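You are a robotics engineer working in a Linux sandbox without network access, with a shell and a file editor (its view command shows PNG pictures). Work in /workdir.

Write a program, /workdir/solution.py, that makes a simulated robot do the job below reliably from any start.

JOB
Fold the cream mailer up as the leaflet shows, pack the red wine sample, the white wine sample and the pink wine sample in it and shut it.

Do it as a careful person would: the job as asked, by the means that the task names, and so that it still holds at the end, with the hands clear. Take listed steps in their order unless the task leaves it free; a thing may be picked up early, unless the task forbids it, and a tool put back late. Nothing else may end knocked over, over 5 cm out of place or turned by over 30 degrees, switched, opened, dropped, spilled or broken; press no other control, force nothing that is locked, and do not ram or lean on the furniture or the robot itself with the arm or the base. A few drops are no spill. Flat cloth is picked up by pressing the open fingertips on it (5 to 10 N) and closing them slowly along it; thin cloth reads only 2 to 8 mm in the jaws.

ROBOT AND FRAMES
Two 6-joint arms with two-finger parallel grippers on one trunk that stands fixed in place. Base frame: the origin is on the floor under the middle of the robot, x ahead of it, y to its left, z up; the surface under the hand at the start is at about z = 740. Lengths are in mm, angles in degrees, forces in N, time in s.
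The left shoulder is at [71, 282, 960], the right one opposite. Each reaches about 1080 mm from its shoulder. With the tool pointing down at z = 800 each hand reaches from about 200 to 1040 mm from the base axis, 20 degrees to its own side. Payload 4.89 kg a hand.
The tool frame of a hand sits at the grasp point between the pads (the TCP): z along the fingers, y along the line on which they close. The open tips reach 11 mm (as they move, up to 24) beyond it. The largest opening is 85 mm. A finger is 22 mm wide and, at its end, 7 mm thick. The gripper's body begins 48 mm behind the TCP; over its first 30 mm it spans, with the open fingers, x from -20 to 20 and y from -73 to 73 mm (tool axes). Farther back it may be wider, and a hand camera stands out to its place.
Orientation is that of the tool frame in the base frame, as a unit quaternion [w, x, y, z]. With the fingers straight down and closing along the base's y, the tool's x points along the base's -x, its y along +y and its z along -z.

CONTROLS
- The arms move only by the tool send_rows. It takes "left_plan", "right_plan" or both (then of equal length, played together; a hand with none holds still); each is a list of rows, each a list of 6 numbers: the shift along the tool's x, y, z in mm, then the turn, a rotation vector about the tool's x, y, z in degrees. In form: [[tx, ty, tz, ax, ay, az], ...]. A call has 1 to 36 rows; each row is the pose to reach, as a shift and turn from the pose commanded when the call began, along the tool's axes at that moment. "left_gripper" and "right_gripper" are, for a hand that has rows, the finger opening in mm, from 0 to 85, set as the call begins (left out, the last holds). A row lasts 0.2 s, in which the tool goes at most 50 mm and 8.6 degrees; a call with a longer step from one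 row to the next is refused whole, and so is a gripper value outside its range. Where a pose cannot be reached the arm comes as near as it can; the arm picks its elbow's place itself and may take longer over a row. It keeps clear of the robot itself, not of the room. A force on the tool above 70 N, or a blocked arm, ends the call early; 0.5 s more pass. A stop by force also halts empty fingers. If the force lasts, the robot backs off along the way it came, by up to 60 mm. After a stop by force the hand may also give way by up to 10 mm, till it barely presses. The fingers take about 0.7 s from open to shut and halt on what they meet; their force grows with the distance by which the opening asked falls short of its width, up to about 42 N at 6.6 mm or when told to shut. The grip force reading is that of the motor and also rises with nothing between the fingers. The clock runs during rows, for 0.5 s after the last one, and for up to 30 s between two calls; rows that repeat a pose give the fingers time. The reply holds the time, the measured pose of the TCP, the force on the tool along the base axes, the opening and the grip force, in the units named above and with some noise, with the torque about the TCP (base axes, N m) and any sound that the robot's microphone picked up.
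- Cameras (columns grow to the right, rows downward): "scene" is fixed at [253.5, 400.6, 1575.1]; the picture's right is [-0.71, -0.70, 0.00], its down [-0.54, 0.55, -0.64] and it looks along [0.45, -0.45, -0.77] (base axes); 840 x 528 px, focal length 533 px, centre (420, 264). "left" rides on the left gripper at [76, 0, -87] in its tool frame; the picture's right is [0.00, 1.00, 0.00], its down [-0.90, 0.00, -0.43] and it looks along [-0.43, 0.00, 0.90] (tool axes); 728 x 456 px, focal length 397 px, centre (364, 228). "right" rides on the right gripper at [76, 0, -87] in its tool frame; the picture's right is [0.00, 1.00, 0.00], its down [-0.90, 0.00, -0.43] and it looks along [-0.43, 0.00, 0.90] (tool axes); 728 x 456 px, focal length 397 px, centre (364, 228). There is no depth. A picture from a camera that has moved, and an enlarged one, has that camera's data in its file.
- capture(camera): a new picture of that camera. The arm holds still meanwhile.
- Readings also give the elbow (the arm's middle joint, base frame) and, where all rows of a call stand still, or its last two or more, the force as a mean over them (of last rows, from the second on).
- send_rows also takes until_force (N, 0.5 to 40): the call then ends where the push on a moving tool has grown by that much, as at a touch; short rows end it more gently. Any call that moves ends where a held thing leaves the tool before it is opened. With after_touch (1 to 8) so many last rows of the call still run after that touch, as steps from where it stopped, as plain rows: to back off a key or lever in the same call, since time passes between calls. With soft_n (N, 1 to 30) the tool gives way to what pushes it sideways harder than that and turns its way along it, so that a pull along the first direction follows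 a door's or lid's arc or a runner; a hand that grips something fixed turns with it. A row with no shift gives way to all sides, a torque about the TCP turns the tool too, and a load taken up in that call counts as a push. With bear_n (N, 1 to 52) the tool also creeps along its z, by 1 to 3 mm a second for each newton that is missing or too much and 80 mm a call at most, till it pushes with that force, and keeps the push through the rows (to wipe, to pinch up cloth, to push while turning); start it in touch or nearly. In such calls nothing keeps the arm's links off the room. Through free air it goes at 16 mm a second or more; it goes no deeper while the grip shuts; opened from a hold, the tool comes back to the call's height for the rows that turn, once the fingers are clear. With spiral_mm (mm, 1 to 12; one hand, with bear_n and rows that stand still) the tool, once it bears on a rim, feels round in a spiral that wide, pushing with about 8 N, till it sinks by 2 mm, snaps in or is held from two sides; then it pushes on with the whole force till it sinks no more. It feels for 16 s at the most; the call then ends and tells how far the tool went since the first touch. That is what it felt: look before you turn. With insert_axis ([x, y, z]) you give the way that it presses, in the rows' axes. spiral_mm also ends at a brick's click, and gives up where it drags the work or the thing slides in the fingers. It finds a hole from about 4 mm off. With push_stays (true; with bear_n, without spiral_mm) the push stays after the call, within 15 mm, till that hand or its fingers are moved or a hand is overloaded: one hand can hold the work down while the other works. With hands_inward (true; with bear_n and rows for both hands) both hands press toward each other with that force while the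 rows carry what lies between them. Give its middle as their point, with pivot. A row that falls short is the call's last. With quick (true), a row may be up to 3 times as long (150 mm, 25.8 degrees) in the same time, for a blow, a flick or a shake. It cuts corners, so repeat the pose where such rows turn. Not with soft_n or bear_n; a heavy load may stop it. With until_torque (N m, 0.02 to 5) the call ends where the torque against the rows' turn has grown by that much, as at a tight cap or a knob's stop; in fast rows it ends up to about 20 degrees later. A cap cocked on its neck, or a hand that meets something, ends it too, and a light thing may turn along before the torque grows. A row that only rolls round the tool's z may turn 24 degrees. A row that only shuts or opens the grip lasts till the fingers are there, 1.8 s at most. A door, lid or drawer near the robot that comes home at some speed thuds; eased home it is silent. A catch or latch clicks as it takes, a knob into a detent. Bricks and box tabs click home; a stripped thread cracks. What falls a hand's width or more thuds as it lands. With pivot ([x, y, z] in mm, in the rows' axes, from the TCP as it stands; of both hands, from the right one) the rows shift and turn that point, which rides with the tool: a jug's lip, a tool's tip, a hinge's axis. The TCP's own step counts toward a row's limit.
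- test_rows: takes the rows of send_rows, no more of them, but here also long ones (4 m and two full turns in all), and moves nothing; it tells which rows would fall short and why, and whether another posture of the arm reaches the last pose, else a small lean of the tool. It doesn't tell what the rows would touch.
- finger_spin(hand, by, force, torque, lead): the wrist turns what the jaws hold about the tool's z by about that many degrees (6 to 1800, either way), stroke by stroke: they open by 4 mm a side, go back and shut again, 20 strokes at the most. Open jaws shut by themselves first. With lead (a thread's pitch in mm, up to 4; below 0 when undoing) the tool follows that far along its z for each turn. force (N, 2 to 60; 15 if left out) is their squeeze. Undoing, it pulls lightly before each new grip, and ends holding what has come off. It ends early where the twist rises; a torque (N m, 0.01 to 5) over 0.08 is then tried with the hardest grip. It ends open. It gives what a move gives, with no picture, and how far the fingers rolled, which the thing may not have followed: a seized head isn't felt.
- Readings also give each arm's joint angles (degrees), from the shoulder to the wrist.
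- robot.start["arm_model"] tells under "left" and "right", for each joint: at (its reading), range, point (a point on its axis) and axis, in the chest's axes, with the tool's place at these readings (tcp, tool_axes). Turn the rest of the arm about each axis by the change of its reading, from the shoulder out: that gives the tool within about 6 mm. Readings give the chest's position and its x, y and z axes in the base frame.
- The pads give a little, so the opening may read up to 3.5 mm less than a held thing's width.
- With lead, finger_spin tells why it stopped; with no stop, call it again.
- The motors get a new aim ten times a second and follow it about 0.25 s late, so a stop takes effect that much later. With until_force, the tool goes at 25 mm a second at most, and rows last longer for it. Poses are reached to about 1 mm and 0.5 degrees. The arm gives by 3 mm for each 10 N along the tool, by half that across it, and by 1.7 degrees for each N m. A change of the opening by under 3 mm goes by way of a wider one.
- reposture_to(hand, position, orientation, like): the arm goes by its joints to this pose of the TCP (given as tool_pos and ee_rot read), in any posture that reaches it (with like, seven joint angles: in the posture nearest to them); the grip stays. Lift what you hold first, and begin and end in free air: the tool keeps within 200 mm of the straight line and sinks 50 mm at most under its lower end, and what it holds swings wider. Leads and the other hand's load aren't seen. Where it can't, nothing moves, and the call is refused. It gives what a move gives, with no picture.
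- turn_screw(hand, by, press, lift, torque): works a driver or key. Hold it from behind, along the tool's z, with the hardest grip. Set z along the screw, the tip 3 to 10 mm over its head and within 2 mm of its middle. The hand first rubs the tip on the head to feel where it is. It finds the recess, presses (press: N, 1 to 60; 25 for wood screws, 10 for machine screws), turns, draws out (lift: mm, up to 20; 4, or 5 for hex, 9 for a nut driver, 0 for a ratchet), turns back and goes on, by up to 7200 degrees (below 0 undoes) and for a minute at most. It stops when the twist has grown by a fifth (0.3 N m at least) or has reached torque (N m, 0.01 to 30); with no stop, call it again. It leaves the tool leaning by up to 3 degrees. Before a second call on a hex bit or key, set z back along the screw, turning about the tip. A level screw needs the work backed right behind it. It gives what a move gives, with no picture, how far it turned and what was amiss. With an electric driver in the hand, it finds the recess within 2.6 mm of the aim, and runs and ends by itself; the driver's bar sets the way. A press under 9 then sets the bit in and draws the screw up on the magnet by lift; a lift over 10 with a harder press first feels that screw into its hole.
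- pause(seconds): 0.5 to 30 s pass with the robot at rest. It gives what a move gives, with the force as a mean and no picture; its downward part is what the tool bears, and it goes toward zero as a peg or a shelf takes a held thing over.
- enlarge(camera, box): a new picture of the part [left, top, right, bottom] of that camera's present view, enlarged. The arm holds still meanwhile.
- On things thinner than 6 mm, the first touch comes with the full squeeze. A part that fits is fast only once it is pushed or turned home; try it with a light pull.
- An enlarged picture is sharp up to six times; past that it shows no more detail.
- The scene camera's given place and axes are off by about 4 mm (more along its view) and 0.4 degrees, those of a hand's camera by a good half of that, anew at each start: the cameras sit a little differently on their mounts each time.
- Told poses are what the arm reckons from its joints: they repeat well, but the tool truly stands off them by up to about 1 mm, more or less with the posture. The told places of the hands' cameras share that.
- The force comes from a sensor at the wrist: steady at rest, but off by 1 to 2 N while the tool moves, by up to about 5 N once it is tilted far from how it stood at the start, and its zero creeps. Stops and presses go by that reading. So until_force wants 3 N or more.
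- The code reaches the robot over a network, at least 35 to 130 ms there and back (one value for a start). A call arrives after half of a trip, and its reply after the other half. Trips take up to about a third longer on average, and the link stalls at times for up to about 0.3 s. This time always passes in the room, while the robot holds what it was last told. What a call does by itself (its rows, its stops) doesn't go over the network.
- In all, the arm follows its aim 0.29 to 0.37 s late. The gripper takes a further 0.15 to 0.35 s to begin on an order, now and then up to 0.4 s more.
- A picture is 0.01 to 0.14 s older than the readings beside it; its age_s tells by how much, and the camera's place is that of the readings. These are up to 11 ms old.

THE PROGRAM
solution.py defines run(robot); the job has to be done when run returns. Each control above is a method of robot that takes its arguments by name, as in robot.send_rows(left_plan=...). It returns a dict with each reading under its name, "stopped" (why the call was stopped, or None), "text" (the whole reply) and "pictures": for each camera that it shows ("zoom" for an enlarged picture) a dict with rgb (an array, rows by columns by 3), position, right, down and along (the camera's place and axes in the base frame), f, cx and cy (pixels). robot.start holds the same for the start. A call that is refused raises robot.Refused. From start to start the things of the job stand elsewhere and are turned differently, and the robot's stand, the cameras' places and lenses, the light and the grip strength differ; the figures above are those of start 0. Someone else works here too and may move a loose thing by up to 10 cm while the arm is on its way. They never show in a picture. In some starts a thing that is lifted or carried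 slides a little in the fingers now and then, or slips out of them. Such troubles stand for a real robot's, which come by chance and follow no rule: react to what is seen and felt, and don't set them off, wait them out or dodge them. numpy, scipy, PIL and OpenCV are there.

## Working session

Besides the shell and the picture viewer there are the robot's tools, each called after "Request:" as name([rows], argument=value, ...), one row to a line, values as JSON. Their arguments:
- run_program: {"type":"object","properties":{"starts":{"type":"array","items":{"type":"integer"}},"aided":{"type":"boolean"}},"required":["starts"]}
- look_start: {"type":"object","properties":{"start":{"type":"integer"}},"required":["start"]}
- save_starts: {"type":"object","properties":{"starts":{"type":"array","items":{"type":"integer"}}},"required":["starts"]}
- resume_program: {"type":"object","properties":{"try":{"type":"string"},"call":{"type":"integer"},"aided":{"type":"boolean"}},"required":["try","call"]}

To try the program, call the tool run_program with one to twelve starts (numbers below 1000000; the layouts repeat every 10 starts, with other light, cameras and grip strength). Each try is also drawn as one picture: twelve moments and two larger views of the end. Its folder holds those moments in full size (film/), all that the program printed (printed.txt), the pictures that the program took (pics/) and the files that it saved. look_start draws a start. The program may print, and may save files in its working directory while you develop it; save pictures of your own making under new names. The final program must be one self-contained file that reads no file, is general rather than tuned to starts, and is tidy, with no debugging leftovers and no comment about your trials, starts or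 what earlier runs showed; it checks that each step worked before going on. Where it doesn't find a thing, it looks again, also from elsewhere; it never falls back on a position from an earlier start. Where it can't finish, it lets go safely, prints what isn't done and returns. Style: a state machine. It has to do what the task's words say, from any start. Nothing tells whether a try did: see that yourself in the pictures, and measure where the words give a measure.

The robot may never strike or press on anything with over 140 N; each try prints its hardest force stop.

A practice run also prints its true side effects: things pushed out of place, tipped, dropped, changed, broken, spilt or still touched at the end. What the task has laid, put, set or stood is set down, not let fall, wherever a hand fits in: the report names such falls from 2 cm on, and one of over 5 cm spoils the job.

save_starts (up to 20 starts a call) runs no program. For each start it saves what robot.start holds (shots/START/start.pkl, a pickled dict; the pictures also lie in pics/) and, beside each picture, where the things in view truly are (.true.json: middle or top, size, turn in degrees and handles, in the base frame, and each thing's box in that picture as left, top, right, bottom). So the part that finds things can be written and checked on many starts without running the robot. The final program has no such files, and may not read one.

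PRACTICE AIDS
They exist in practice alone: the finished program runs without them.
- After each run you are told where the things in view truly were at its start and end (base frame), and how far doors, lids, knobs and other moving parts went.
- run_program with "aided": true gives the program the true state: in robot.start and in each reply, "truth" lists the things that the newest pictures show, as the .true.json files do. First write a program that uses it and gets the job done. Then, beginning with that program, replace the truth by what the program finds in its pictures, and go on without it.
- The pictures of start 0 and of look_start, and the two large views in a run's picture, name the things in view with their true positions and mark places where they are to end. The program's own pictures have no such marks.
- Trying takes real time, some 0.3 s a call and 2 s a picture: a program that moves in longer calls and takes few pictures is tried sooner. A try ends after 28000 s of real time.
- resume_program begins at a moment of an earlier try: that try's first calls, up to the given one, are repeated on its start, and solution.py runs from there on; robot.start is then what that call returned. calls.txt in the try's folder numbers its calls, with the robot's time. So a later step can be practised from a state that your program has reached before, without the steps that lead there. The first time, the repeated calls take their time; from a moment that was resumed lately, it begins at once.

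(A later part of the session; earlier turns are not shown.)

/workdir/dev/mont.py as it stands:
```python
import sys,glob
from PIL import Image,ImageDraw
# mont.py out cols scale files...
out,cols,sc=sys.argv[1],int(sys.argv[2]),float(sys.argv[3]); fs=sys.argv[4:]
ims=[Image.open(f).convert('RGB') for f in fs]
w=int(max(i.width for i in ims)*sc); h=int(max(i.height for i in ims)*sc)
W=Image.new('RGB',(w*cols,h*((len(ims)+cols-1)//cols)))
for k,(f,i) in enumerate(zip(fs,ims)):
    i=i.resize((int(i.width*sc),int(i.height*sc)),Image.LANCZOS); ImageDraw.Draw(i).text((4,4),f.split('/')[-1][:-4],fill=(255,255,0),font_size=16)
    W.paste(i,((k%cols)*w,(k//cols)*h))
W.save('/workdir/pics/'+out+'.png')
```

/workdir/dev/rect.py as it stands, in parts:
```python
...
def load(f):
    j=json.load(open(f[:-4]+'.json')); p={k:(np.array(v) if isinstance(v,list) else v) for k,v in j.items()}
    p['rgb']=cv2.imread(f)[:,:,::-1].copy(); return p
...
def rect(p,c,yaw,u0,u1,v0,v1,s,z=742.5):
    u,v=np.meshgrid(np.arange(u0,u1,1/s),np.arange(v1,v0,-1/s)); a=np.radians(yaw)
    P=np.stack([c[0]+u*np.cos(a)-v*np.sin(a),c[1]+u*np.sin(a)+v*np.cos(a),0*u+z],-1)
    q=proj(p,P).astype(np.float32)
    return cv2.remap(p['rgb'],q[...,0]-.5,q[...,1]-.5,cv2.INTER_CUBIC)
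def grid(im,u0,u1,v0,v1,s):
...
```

View /workdir/pics/m.png

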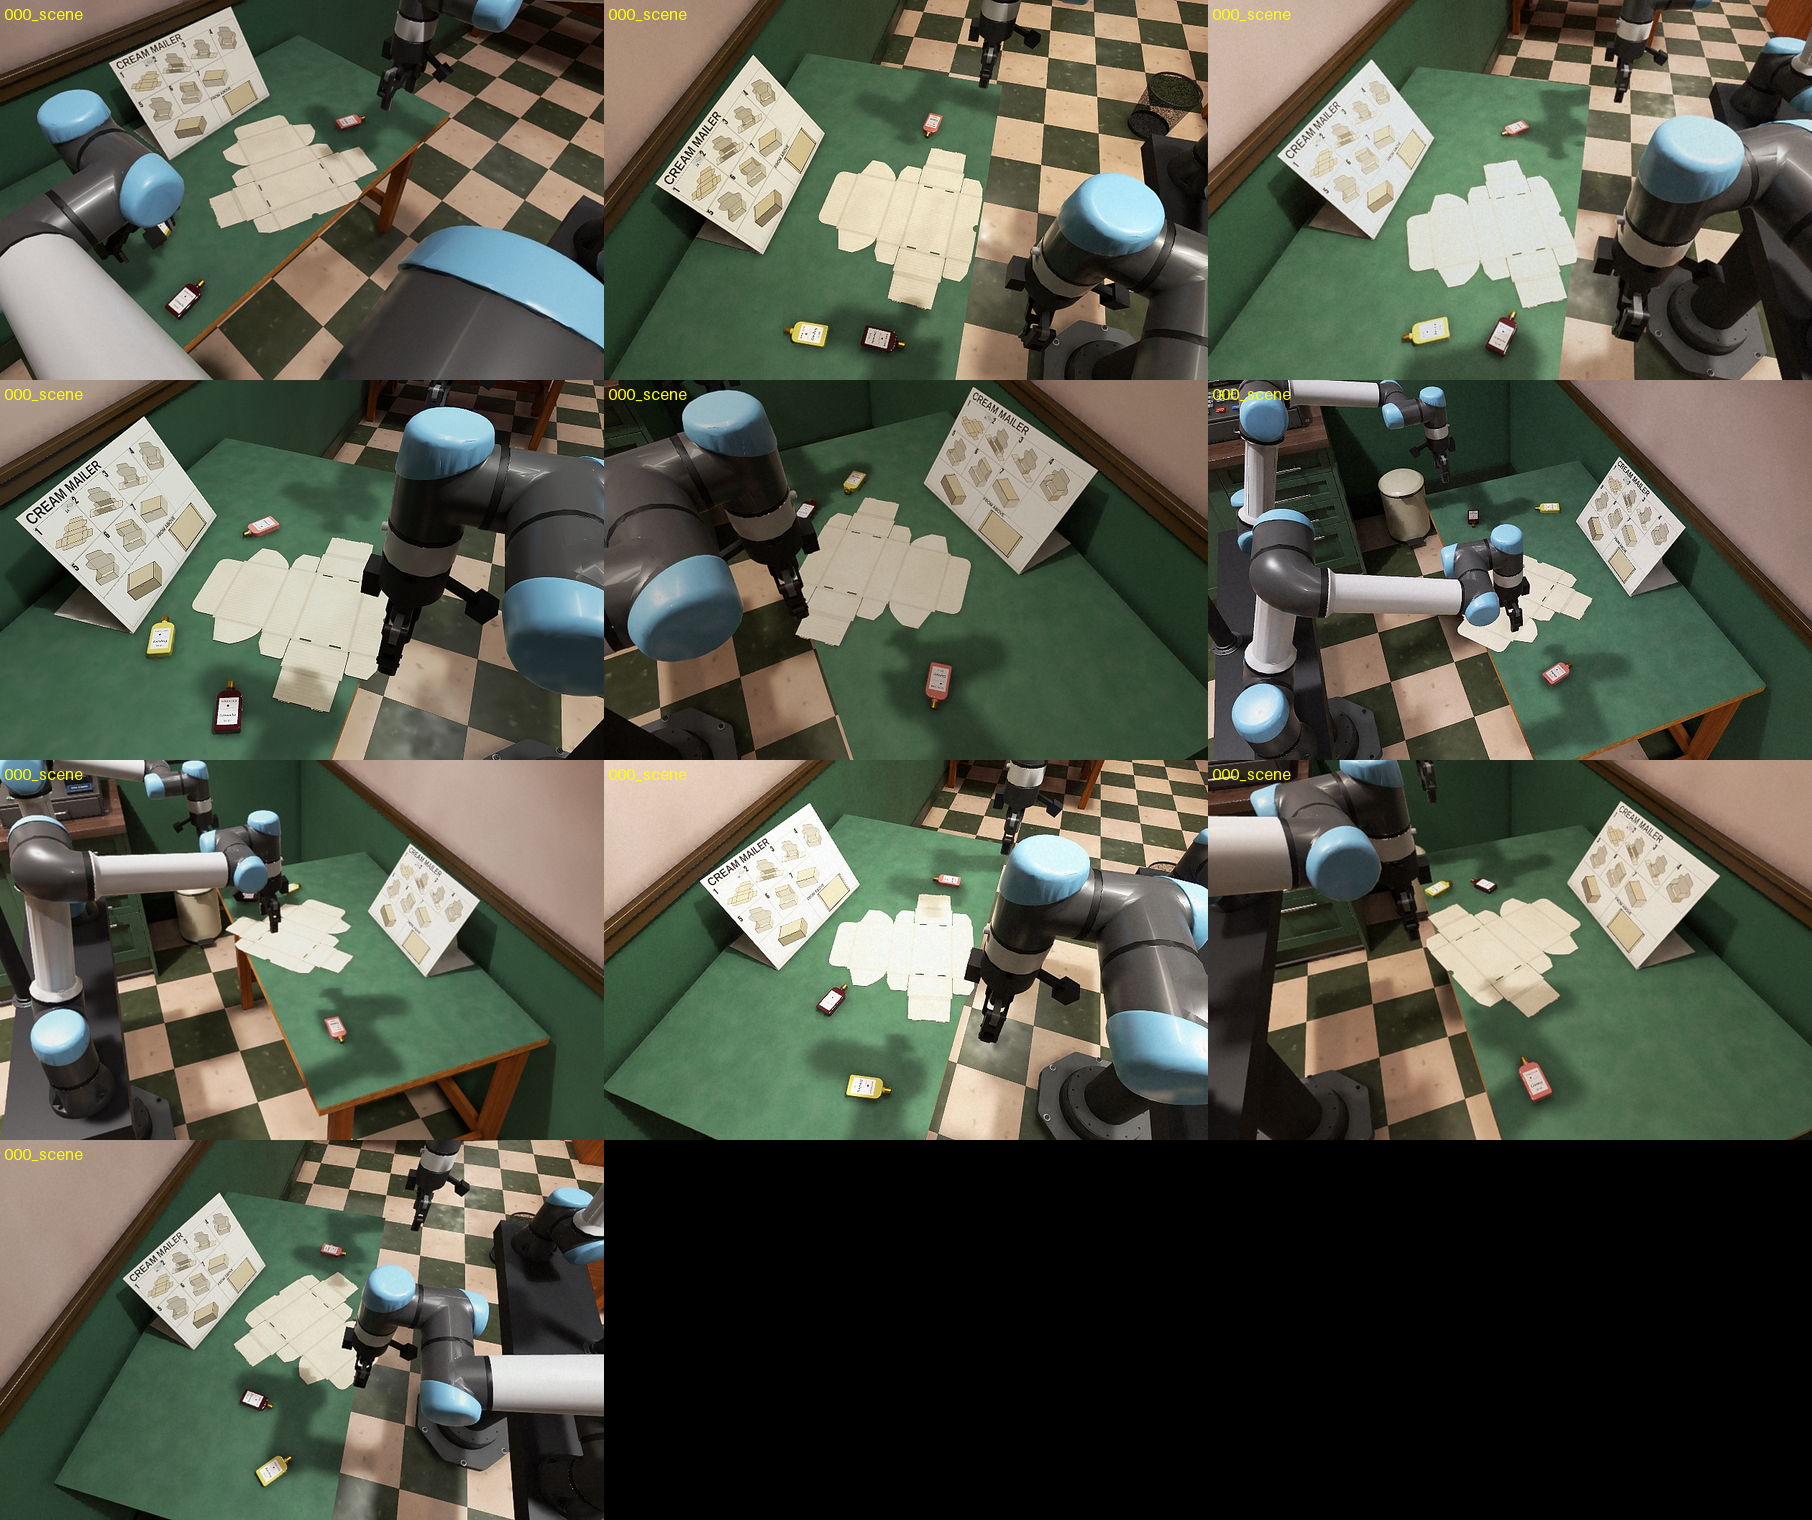

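```bash
cd /workdir; python3 dev/mont.py m 4 0.6 shots/[0-9]/pics/000_left.png shots/[0-9]/pics/000_right.png; cp pics/m.png pics/m1.png; python3 - <<'E'
import json,glob
for k in range(10):
    T={}
    for c in('scene','left','right'):
        d=json.load(open(f'shots/{k}/pics/000_{c}.true.json'))
        d=d if isinstance(d,list) else d.get('things',d)
        for t in d: T[t['name']]=t
    if k==0: print(T['cream mailer'],T['red wine sample'],T['cream mailer lid'],sep='\n'); print(T.keys())
    print(k,[ (n[:5],T[n].get('size')) for n in T if n in('cream mailer','red wine sample','white wine sample','pink wine sample')], [json.load(open(f'shots/{k}/pics/000_{c}.json'))['f'] for c in('left','right')])
E
```

```text
Traceback (most recent call last):
  File "<stdin>", line 8, in <module>
KeyError: 'cream mailer lid'
```

View /workdir/pics/m1.png

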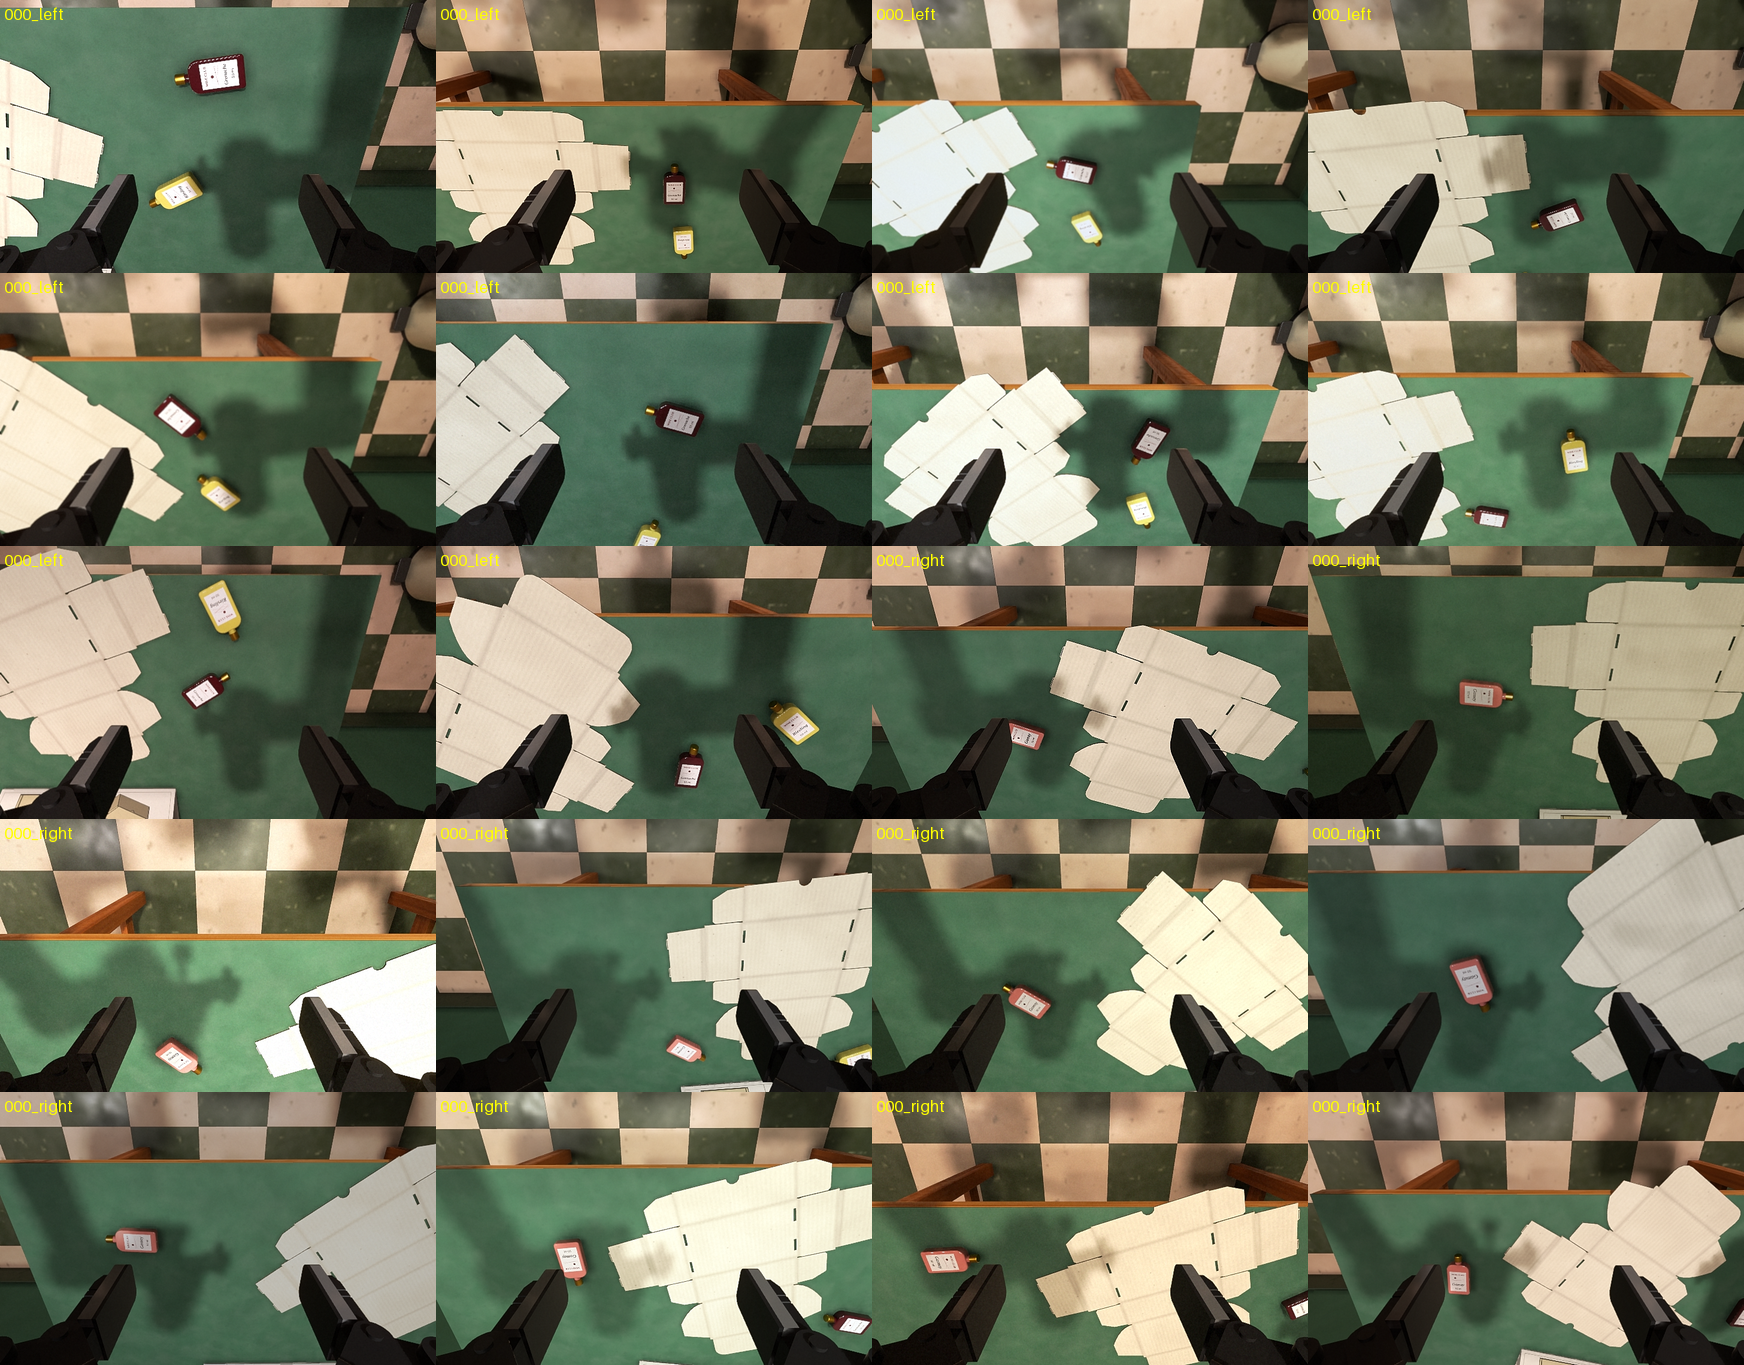

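```bash
cd /workdir; cut -c1-175 runs/018_start3/printed.txt | sed -n 1,75p; python3 - <<'E'
import json
d=json.load(open('shots/0/pics/000_left.true.json')); print(type(d)); print(str(d)[:900])
for k in range(10):
    T={}
    for c in('scene','left','right'):
        d=json.load(open(f'shots/{k}/pics/000_{c}.true.json'))
        d=d if isinstance(d,list) else d.get('things',d)
        for t in d: T[t['name']]=t
    print(k,[ (n[:5],T[n].get('size')) for n in T if n in('cream mailer','red wine sample','white wine sample','pink wine sample')], [json.load(open(f'shots/{k}/pics/000_{c}.json'))['f'] for c in('left','right')])
E
```

```text
#1 t=2.8 (3) | l[-169.    78.1    6.2] F[-0.1  0.1  0.4] g0.0 | r[168.   78.5   6.8] F[ 0.3 -0.4 -0.3] g0.0 
#2 t=4.5 (5) | l[-169.2   78.3   -0.3] F[-0.6 -0.3  1.1] g0.0 | r[168.3  78.2   6.1] F[-0.1  0.4 -0.1] g0.0 ["stopped in row 5 (left hand): the force on the tool changed by as
#3 t=6.3 (7) | l[-169.2   78.3   -0.3] F[-0.5 -0.   0.5] g0.0 | r[168.4  78.2  -0.2] F[-0.4  0.4  0.5] g0.0 ["stopped in row 6 (right hand): the force on the tool changed by a
#4 t=9.0 (15) | l[-139.3    8.2   -0. ] F[-1.2  1.3  3.2] g0.0 | r[184.  -26.   -0.3] F[-0.6  0.9  2.8] g0.0 
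#5 t=10.8 (18) | l[-144.4   14.   130.8] F[-0.1 -0.1 -0.2] g0.0 | r[189.5 -21.3 130.1] F[-0.1  0.  -0.4] g0.0 
#7 LOOK shoved bw=-0 lbe=-0 liw=0 llw=0 low=0 lwt=0 rbe=0 riw=0 rlw=0 row=0 rwt=0 ([636.0, 62.0, 742.0], -90.0, 0)
#8 t=14.0 (24) | l[ -36.5 -151.5  -26.9] F[-1.2 -0.9 -0.6] g0.0 | r[15.4 83.6  7.3] F[0.2 0.3 0.1] g80.3 
#9 t=16.4 (29) | l[ -36.4 -152.   -26.5] F[-0.9 -0.9 -1.1] g0.0 | r[14.3 83.5  2.1] F[ 1.9 -8.8 26.3] g84.0 
#10 t=20.5 (39) | l[-32.7 -33.7 134.3] F[-0.6 -3.4 -3.6] g0.0 | r[14.1 85.4  2.6] F[ 1.9 -1.9 25.4] g84.0 
#11 t=22.6 (45) | l[ -36.5 -151.9   11.7] F[-0.7 -0.5 -0.7] g0.0 | r[14.2 85.3  2.4] F[ 2.4 -2.4 26. ] g84.0 
#12 t=24.1 (47) | l[ -36.4 -151.2   11.3] F[-1.1 -0.9 -0.8] g0.0 | r[15.3 83.6  6.5] F[0.1 0.3 0.1] g79.0 ['stopped in row 2 (right hand): the held thing left the tool; the co
#13 t=25.2 (49) | l[ -36.5 -151.1   11.3] F[-1.  -1.1 -1.1] g0.0 | r[14.3 83.3 20.6] F[ 0.1 -0.4 -0.6] g80.0 
#14 t=28.9 (52) | l[-5.1 -1.2 79.3] F[-0.7 -1.4 -1.2] g70.4 | r[206.  128.7 167.7] F[-0.9  0.5  1. ] g80.0 
#15 t=30.6 (55) | l[-5.2 -1.2 16.8] F[-1.  -0.8 -0.8] g70.4 | r[205.6 129.5 167.8] F[-0.8  0.4  1.3] g80.0 
#16 t=33.6 (60) | l[-5.  -1.3 11.3] F[-2.   0.8 32.3] g72.5 | r[205.9 128.9 168.3] F[-0.9  0.4  1. ] g80.0 
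#17 t=38.0 (69) | l[-5.  -1.4 11.3] F[-1.1 -1.4 30.3] g72.5 | r[126.9 189.6  12.5] F[-1.5  1.   0.6] g0.0 
#18 t=43.0 (81) | l[-5.  -1.4 11.3] F[-0.3 -0.6 30. ] g72.5 | r[ 77.1  48.  129.5] F[0.1 2.2 1.2] g0.0 
#19 t=46.5 (90) | l[-5.1 -1.4 11.3] F[-1.2 -1.2 29.6] g72.5 | r[75.3 30.6 43.9] F[-1.9  5.6  5.3] g0.0 
#20 LOOK 140 bw=136 fw=1 lbe=-2 lid=-3 llw=0 low=0 rbe=-2 riw=0 rlw=1 row=0 rwt=0 ([637.0, 62.0, 741.0], -90.0, 0)
#21 t=51.7 (103) | l[-5.1 -1.4 11.3] F[-1.1 -1.3 29.5] g72.5 | r[200.4 130.9 159.1] F[-1.5  0.4  0.8] g0.0 
#22 LOOK back up bw=65 fw=1 lbe=-1 lfe=0 lid=-0 low=0 lwt=0 rbe=-1 rfe=0 rlw=1 row=0 ([637.0, 62.0, 741.0], -90.0, 0)
#23 t=53.3 (107) | l[-5.5 -0.4 15.5] F[-0.8 -1.1 -1.6] g69.8 | r[200.3 131.4 158.7] F[-1.1  0.   0.7] g0.0 ['stopped in row 2 (left hand): the held thing left the tool; the co
#24 t=54.5 (108) | l[-5.3 -1.3 30.6] F[-0.7 -1.3 -1.6] g69.8 | r[200.3 131.4 158.7] F[-1.   0.2  0.8] g0.0 
#25 t=57.9 (113) | l[ -60.1 -150.4  -26.8] F[-0.5 -1.4 -0.6] g0.0 | r[231.2   0.7 159. ] F[-0.2  0.   0.4] g0.0 
#26 t=60.5 (116) | l[ -60.2 -151.4  -26.8] F[-1.  -0.9 -0.8] g0.0 | r[29.8 18.3  8.4] F[-0.3  0.1  0.6] g49.6 
#27 t=63.0 (121) | l[ -60.2 -151.9  -26.4] F[-0.9 -0.8 -1. ] g0.0 | r[29.5 18.4  2.5] F[ 2.1 -7.9 25.3] g52.4 
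#28 t=68.0 (133) | l[-53.1 -22.2  37.7] F[-2.  -6.8  1.6] g0.0 | r[29.6 20.1  2.4] F[ 1.9 -2.  25.1] g52.4 
#29 t=71.5 (141) | l[-146.3 -104.9  103.3] F[-1.  -1.1  0.2] g0.0 | r[29.6 20.1  2.4] F[ 1.9 -1.9 25.5] g52.4 
#30 LOOK front up bw=64 fw=69 lbe=-1 lfe=-1 lid=-0 low=0 rbe=-1 rfe=-1 rlw=1 row=0 rwt=0 ([639.0, 63.0, 741.0], -91.0, 0)
#31 t=75.0 (150) | l[-134.5  -96.2   27.8] F[-1.2 -0.6  1.4] g0.0 | r[30.2 18.6  2.4] F[ 1.2 -1.7 25.4] g52.4 
#32 t=79.8 (161) | l[-59.5 -39.7  21.9] F[-2.   0.3  1.5] g0.0 | r[30.2 18.7  2.4] F[ 2.  -1.4 25.2] g52.4 
#33 t=81.9 (166) | l[-199.4   -0.2   90. ] F[-1.5 -0.7  0.8] g0.0 | r[30.2 18.7  2.4] F[ 2.2 -1.2 24.8] g52.4 
#34 t=84.1 (171) | l[-135.9   97.3   28.7] F[-1.  -0.2  1.1] g0.0 | r[30.1 18.7  2.4] F[ 1.5 -1.  24.1] g52.4 
#35 t=88.9 (182) | l[-59.7  41.2  22.1] F[-1.8 -1.9  0.5] g0.0 | r[30.2 18.7  2.4] F[ 1.6 -1.4 24.7] g52.4 
#36 t=91.0 (188) | l[-199.5    0.    90.7] F[-1.2 -0.3  1. ] g0.0 | r[30.2 18.8  2.3] F[ 2.3 -2.6 26.7] g52.7 
#37 LOOK ears bw=58 fw=65 lbe=82 lfe=81 lid=-0 liw=0 low=0 lwt=0 rbe=-1 rfe=-1 row=0 ([639.0, 63.0, 741.0], -90.0, 0)
#38 t=92.5 (193) | l[-199.2    0.5   89.9] F[-1.  -0.7  1. ] g0.0 | r[31.5 16.9  5.6] F[-0.1  0.4 -0.2] g49.6 ['stopped in row 2 (right hand): the held thing left the tool; th
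#39 t=93.7 (194) | l[-199.3    0.5   90. ] F[-1.2 -0.6  1.3] g0.0 | r[30.4 16.3 21.8] F[-0.1  0.3  0.1] g49.6 
#40 t=96.5 (197) | l[-199.1    0.6   89.9] F[-1.3 -0.3  1.2] g0.0 | r[270.3 -59.5 212.5] F[-0.2  0.6 -0.5] g49.6 
#41 t=98.7 (200) | l[-268.5  -59.6  210.2] F[-0.3  0.1  0. ] g0.0 | r[269.8 -59.7 212.1] F[-0.3  0.2  0.1] g49.6 
#42 LOOK  lbe=82 lfe=81 liw=0 llw=0 low=-0 lwt=0 rfe=-1 riw=0 rlw=1 row=0 rwt=0 ([639.0, 63.0, 742.0], -91.0, 0)
#43 t=102.6 (206) | l[-30.9   1.1  11.2] F[-0.9 -0.2  1.2] g31.9 | r[269.7 -59.8 212.2] F[-0.2 -0.  -0.3] g49.6 
#44 t=105.0 (209) | l[-31.    2.    5.6] F[-2.3 -3.8 25.5] g33.5 | r[269.8 -60.1 212.7] F[-0.1  0.1  0. ] g49.6 
#45 t=107.9 (216) | l[-30.9   2.    5.6] F[-1.  -3.7 24.4] g33.2 | r[134.9 -97.2  28.1] F[-1.   1.1  1.1] g0.0 
#46 t=112.7 (226) | l[-30.9   2.1   5.7] F[-2.3 -3.6 24.9] g33.2 | r[ 60.4 -40.6  22. ] F[-0.1  1.1  1.5] g0.0 
#47 t=115.7 (233) | l[-30.9   2.2   5.7] F[-2.4 -3.7 25.1] g33.2 | r[199.3   0.3  88.9] F[-1.4  0.5  0.9] g0.0 
#48 t=118.8 (238) | l[-30.9   2.3   5.6] F[-2.9 -4.5 25.6] g33.5 | r[136.4  96.9  27.9] F[-0.9  0.9  1.2] g0.0 
#49 t=123.6 (249) | l[-30.9   2.4   5.6] F[-2.4 -4.4 25.2] g33.5 | r[60.5 41.4 21.8] F[-1.1 -0.3  0.5] g0.0 
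#50 t=125.7 (254) | l[-30.9   2.4   5.5] F[-1.5 -3.  25. ] g33.2 | r[200.    0.5  89.1] F[-1.5  0.5  0.4] g0.0 
#51 LOOK ears bw=59 fw=64 lbe=82 lfe=81 low=0 lwt=0 rbe=81 rfe=83 riw=-0 row=0 rwt=0 ([639.0, 62.0, 741.0], -90.0, 0)
#52 t=129.9 (263) | l[-30.9   2.4   5.7] F[-0.1 -3.3 24.8] g33.2 | r[204.8 -46.7 -26.6] F[-0.5  0.8 -0.8] g0.0 
#53 t=134.3 (274) | l[-30.9   2.6   5.7] F[ 0.  -2.7 25.2] g33.2 | r[100.8 -39.5 103.7] F[ 1.1  0.9 -1.7] g0.0 
#55 LOOK outer pushed bw=59 fw=64 lbe=82 lfe=81 low=0 lwt=0 rbe=97 rfe=99 riw=5 row=94 rwt=6 ([640.0, 62.0, 741.0], -90.0, 0)
#56 t=136.3 (281) | l[-30.8   2.9   5.8] F[-0.5 -3.2 25.2] g33.2 | r[202.9 -84.2  42.4] F[-1.1  1.1 -1. ] g0.0 
#58 LOOK outer bw=59 fw=64 lbe=82 lfe=81 lid=-0 low=0 lwt=0 rfe=83 riw=1 row=45 rwt=1 ([640.0, 62.0, 741.0], -90.0, 0)
#59 t=139.3 (289) | l[-30.8   2.9   5.8] F[-2.5 -2.9 25.4] g33.2 | r[270.1 -59.5 209.3] F[-0.2  0.3  0.1] g0.0 
#60 t=140.7 (292) | l[-30.7   1.   11.2] F[-1.2  0.2  1.1] g31.9 | r[269.9 -59.5 208.3] F[-0.1  0.4 -0.3] g0.0 ['stopped in row 2 (left hand): the held thing left the tool; th
#61 t=141.8 (293) | l[-31.1   1.9  25.8] F[-0.9 -0.1  0.9] g31.9 | r[269.9 -59.4 208.3] F[-0.1 -0.1 -0.2] g0.0 
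#62 t=145.6 (297) | l[-270.7  -60.1  210.7] F[-0.6  0.2  0.2] g31.9 | r[269.9 -59.5 208.3] F[-0.2  0.2 -0.2] g0.0 
#63 LOOK  lfe=81 liw=0 llw=0 low=0 lwt=0 rbe=81 rfe=83 riw=1 rlw=1 row=45 rwt=1 ([640.0, 63.0, 741.0], -90.0, 0)
#64 t=150.4 (304) | l[-271.5  -56.3  210.6] F[-0.8 -0.1  0.3] g31.9 | r[31.1  0.6 10.9] F[-0.3  0.2  0.5] g31.9 
#65 t=152.8 (308) | l[-271.5  -56.9  211. ] F[-0.7  0.   0.1] g31.9 | r[30.7  1.2  5.5] F[ 0.1 -2.6 25.6] g33.2 
#66 t=155.6 (313) | l[-205.1  -47.4  -25.2] F[-1.1 -0.9 -0.2] g0.0 | r[30.7  1.3  5.5] F[-0.  -3.4 26.6] g33.2 
#67 t=159.9 (324) | l[-100.8  -39.7  104.3] F[-2.3 -0.8 -0.8] g0.0 | r[30.7  1.7  5.6] F[ 0.1 -3.1 26.2] g33.2 
#69 LOOK outer pushed bw=59 fw=64 lbe=96 lfe=97 liw=5 low=93 lwt=6 rbe=81 rfe=83 row=45 rwt=1 ([640.0, 63.0, 741.0], -91.0, 0)
#70 t=162.0 (331) | l[-203.7  -84.7   44.1] F[-1.2 -0.8 -0.5] g0.0 | r[30.7  1.7  5.5] F[ 0.2 -3.2 26.4] g33.5 
#72 LOOK outer bw=59 fw=64 lfe=81 liw=1 low=44 lwt=1 rbe=81 rfe=83 riw=1 row=45 rwt=1 ([640.0, 63.0, 741.0], -91.0, 0)
#73 t=164.8 (339) | l[-270.   -61.   210.1] F[-0.4  0.   0.4] g0.0 | r[30.7  1.8  5.6] F[-0.7 -3.5 27. ] g33.2 
#74 t=166.2 (341) | l[-270.7  -59.8  209.7] F[-0.6  0.   0.3] g0.0 | r[31.2  0.1 11.7] F[-0.5  0.1  0.6] g31.9 ['stopped in row 2 (right hand): the held thing left the tool; t
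#75 t=167.4 (342) | l[-270.8  -59.8  209.7] F[-0.4  0.1  0.4] g0.0 | r[30.7  1.9 24.8] F[-0.7  0.2  0.2] g31.9 
#76 t=168.7 (344) | l[-270.7  -59.9  209.7] F[-0.6  0.   0.5] g0.0 | r[ 31.8   1.8 139.9] F[-0.7  0.2  0.4] g31.9 
#78 LOOK  bw=59 fw=64 lbe=82 lfe=81 lid=-0 liw=1 llw=0 rbe=81 rfe=83 rlw=1 row=45 tf=-0 ([640.0, 63.0, 741.0], -90.0, 0)
#79 t=170.8 (349) | l[-270.8  -59.9  209.7] F[-1.   0.   0.6] g0.0 | r[104.3   0.3  76. ] F[-0.3 -0.2  0.6] g84.0 
#80 t=173.8 (354) | l[-270.7  -60.1  209.9] F[-0.9  0.   0.1] g0.0 | r[103.7   2.1  52.4] F[ 0.3  0.5 12.8] g87.7 
#82 LOOK on ears bw=78 fw=85 lbe=82 lfe=81 lid=-3 liw=1 low=44 lwt=1 rbe=81 rfe=84 riw=1 rlw=-0 row=45 rwt=1 tf=-0 ([640.0, 63.0, 741.0], -91.0, 0)
<class 'dict'>
{'time_s': 0.0, 'things': [{'name': 'cream mailer', 'centre': [753.0, -89.0, 741.0], 'size': [206.0, 117.0, 3.0], 'yaw': -110.0, 'tilt': 0, 'foot_top_z': [740.0, 743.0], 'box': [0, 170, 22, 281]}, {'name': 'red wine sample', 'centre': [688.0, 323.0, 748.0], 'size': [46.0, 96.0, 17.0], 'yaw': -172.0, 'tilt': 0, 'foot_top_z': [740.0, 757.0], 'box': [291, 88, 411, 157]}, {'name': 'cream mailer inside', 'top': [756.0, -90.0, 743.0], 'size': [162.0, 90.0], 'yaw': -110.0}, {'name': 'white wine sample', 'centre': [891.0, 257.0, 748.0], 'size': [46.0, 96.0, 17.0], 'yaw': -151.0, 'tilt': 0, 'foot_top_z': [740.0, 757.0], 'box': [249, 286, 340, 349]}, {'name': 'pink wine sample', 'centre': [807.0, -398.0, 748.0], 'size': [46.0, 96.0, 17.0], 'yaw': 158.0, 'tilt': 0, 'foot_top_z': [740.0, 757.0]}, {'name': 'cream mailer right front ear', 'centre': [625.0, -176.0, 741.0], 'handles': [[622.0, -197.0, 7
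0 [('cream', [206.0, 117.0, 3.0]), ('red w', [46.0, 96.0, 17.0]), ('white', [46.0, 96.0, 17.0]), ('pink ', [46.0, 96.0, 17.0])] [397.4, 397.4]
1 [('cream', [206.0, 117.0, 3.0]), ('red w', [46.0, 96.0, 17.0]), ('white', [46.0, 96.0, 17.0]), ('pink ', [46.0, 96.0, 17.0])] [397.4, 397.4]
2 [('cream', [206.0, 117.0, 3.0]), ('red w', [46.0, 96.0, 17.0]), ('white', [46.0, 96.0, 17.0]), ('pink ', [46.0, 96.0, 17.0])] [397.4, 397.4]
3 [('cream', [206.0, 117.0, 3.0]), ('red w', [46.0, 96.0, 17.0]), ('white', [46.0, 96.0, 17.0]), ('pink ', [46.0, 96.0, 17.0])] [397.4, 397.4]
4 [('cream', [206.0, 117.0, 3.0]), ('red w', [46.0, 96.0, 17.0]), ('white', [46.0, 96.0, 17.0]), ('pink ', [46.0, 96.0, 17.0])] [397.4, 397.4]
5 [('cream', [206.0, 117.0, 3.0]), ('red w', [46.0, 96.0, 17.0]), ('white', [46.0, 96.0, 17.0]), ('pink ', [46.0, 96.0, 17.0])] [397.4, 397.4]
6 [('cream', [206.0, 117.0, 3.0]), ('red w', [46.0, 96.0, 17.0]), ('white', [46.0, 96.0, 17.0]), ('pink ', [46.0, 96.0, 17.0])] [397.4, 397.4]
7 [('cream', [206.0, 117.0, 3.0]), ('red w', [46.0, 96.0, 17.0]), ('white', [46.0, 96.0, 17.0]), ('pink ', [46.0, 96.0, 17.0])] [397.4, 397.4]
8 [('cream', [206.0, 117.0, 3.0]), ('red w', [46.0, 96.0, 17.0]), ('white', [46.0, 96.0, 17.0]), ('pink ', [46.0, 96.0, 17.0])] [397.4, 397.4]
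9 [('cream', [206.0, 117.0, 3.0]), ('red w', [46.0, 96.0, 17.0]), ('white', [46.0, 96.0, 17.0]), ('pink ', [46.0, 96.0, 17.0])] [397.4, 397.4]
```

```bash
cd /workdir; cat > dev/t.py <<'E'
import sys; sys.path.insert(0,'dev')
from rect import *
ims=[]
for k,c,n in((0,'left','red wine sample'),(8,'left','white wine sample'),(5,'right','pink wine sample'),(1,'right','pink wine sample')):
    f=f'shots/{k}/pics/000_{c}.png'; T={t['name']:t for t in json.load(open(f[:-4]+'.true.json'))['things']}[n]
    a=(-50,50,-70,70,4); im=rect(load(f),T['centre'],T['yaw'],*a,z=748.5); ims.append(grid(im,*a)); print(T, load(f)['position'])
    for p in((0,0),(20,-10),(0,42),(40,0)): print(im[int((70-p[1])*4),int((50+p[0])*4)],end=' ')
    print()
cv2.imwrite('pics/m.png',np.hstack(ims)[:,:,::-1])
E
python3 dev/t.py; for r in 018 019 020 022 023 024 025 026; do echo $r $(ls runs/${r}_start3/pics/*.png | xargs -n1 basename | grep -v scene | tr '\n' ' '); done; cat runs/025_start3/pics/$(ls runs/025_start3/pics | grep json | tail -1)
```

```text
{'name': 'red wine sample', 'centre': [688.0, 323.0, 748.0], 'size': [46.0, 96.0, 17.0], 'yaw': -172.0, 'tilt': 0, 'foot_top_z': [740.0, 757.0], 'box': [291, 88, 411, 157]} [ 625.4  334.2 1078.5]
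[255 255 255] [59 28 26] [255 255 157] [ 94 126 102] 
{'name': 'white wine sample', 'centre': [664.0, 323.0, 748.0], 'size': [46.0, 96.0, 17.0], 'yaw': -63.0, 'tilt': 0, 'foot_top_z': [740.0, 757.0], 'box': [332, 57, 403, 159]} [ 598.5  311.4 1158.8]
[107  62  62] [239 225 219] [70 43  4] [65 85 64] 
{'name': 'pink wine sample', 'centre': [822.0, -421.0, 748.0], 'size': [46.0, 96.0, 17.0], 'yaw': -74.0, 'tilt': 0, 'foot_top_z': [740.0, 757.0], 'box': [237, 227, 310, 323]} [ 618.7 -343.1 1066.9]
[153 142 144] [177 174 178] [66 42 10] [39 58 47] 
{'name': 'pink wine sample', 'centre': [802.0, -473.0, 748.0], 'size': [46.0, 96.0, 17.0], 'yaw': -7.0, 'tilt': 0, 'foot_top_z': [740.0, 757.0], 'box': [253, 222, 343, 270]} [ 597.1 -404.9 1130.8]
[147 126 114] [167 159 143] [215 201 152] [35 51 33] 
018 000_left.png 000_right.png 007_right.png 008_left.png 048_left.png 067_right.png 072_left.png 075_left.png 088_right.png 091_right.png 097_right.png 101_right.png 107_right.png 115_right.png
019 101_right.png 102_right.png 107_right.png 111_right.png 113_right.png 118_right.png 120_right.png 125_right.png 128_right.png 130_right.png 133_left.png 134_right.png
020 042_left.png 045_left.png 056_right.png 067_left.png 071_right.png 073_right.png
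022 122_right.png 123_right.png 127_right.png 129_right.png 132_right.png 134_right.png 136_right.png
023 123_right.png 124_right.png 129_right.png 131_right.png 135_right.png 140_left.png 146_left.png 148_left.png 156_left.png 157_right.png 160_left.png 161_right.png
024 162_right.png 163_right.png 171_left.png 185_right.png 199_left.png
025 223_left.png 231_right.png 234_right.png 237_right.png 240_right.png 243_left.png 253_left.png 256_left.png 259_left.png 262_left.png 265_right.png 268_right.png 273_right.png 276_left.png 277_right.png
026 208_left.png 217_left.png 227_right.png 230_right.png 235_right.png 239_left.png 242_left.png 245_left.png 248_left.png 251_left.png 255_right.png 258_right.png
{"position": [780.2, -389.6, 1009.7], "right": [-0.1723, 0.522, 0.8353], "down": [0.9784, 0.1886, 0.084], "along": [-0.1138, 0.8318, -0.5432], "f": 397.4, "cx": 364.0, "cy": 228.0, "age_s": 0.05}
```

View /workdir/pics/m.png

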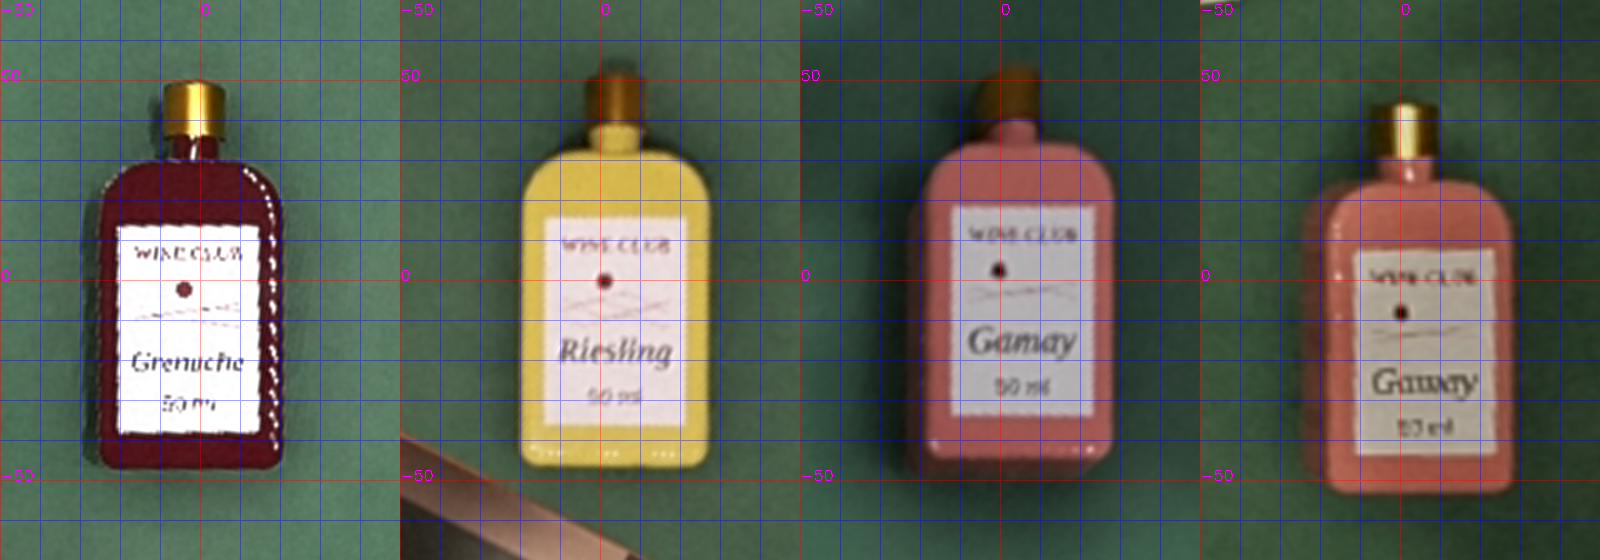

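```bash
cd /workdir; cat > dev/t.py <<'E'
import sys; sys.path.insert(0,'dev')
from rect import *
import collections
S=collections.defaultdict(list)
for k in range(10):
  for c in('left','right','scene'):
    f=f'shots/{k}/pics/000_{c}.png'; p=load(f); T={t['name']:t for t in json.load(open(f[:-4]+'.true.json'))['things']}
    for n,t in T.items():
        if 'wine' in n and 'box' in t:
            im=rect(p,t['centre'],t['yaw'],-10,10,19,25,1,z=757); S[n].append(np.median(im.reshape(-1,3),0))
            im=rect(p,t['centre'],t['yaw'],-60,60,-80,80,.5,z=740); S['table'].append(np.median(im.reshape(-1,3),0))
        if n=='cream mailer' and 'box' in t and c!='scene':
            im=rect(p,t['centre'],t['yaw'],-100,100,-50,200,.5); q=im.reshape(-1,3); q=q[q.sum(1)>200]; S['card'].append(np.median(q,0))
for n,L in S.items():
    L=np.array(L); L=L[L.sum(1)>0]; print(n); 
    if n in('table','card'):
        for nm,v in(('r/g',L[:,0]/L[:,1]),('b/g',L[:,2]/L[:,1]),('g',L[:,1])): print('  ',nm,np.round(np.percentile(v,[0,5,50,95,100]),2))
    else: print(' '.join(f'{int(l[0])}:{l[0]/l[1]:.2f},{l[2]/l[1]:.2f}' for l in L))
E
python3 dev/t.py
```

```text
card
   r/g [0.97 0.99 1.04 1.09 1.1 ]
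   b/g [0.82 0.84 0.9  0.99 1.  ]
   g [177.   182.7  222.   249.25 254.  ]
red wine sample
82:3.90,1.24 59:5.13,1.30 55:3.06,0.89 49:2.33,0.90 107:2.97,1.06 98:0.78,0.74 62:1.94,0.91 51:3.92,1.15 77:3.50,1.00 61:1.82,0.93 45:3.75,1.08 53:1.37,0.95 59:2.95,1.00 20:1.11,0.69 112:2.15,0.94 80:2.76,1.03 110:2.86,1.09 68:4.53,1.20 201:1.10,0.99 79:2.55,1.06 61:2.32,0.98
table
   r/g [0.67 0.68 0.74 0.84 2.12]
   b/g [0.62 0.7  0.75 0.81 0.96]
   g [  8.    58.25  94.   137.9  149.  ]
white wine sample
253:1.09,0.49 67:0.91,0.99 221:1.14,0.45 222:1.10,0.41 235:1.02,0.62 217:1.00,0.59 9:1.29,0.71 216:1.04,0.49 245:1.09,0.46 73:1.16,0.33 210:1.07,0.46 98:1.20,0.43 247:1.02,0.52 172:1.07,0.53 193:1.11,0.44 208:1.11,0.41 213:1.16,0.42 219:1.12,0.45 148:1.23,0.40 129:1.15,0.56
pink wine sample
36:1.12,0.78 163:1.90,0.91 169:1.82,0.82 234:1.22,0.93 254:1.21,0.92 129:0.98,0.76 235:1.48,0.91 222:1.42,0.91 191:1.89,0.84 107:2.12,0.78 161:1.85,0.93 198:1.09,1.01 186:1.59,0.91 128:1.62,0.52 222:1.69,0.87 243:1.55,0.88 206:1.98,0.84 196:1.87,0.86 180:2.00,0.87 87:1.19,0.78
```

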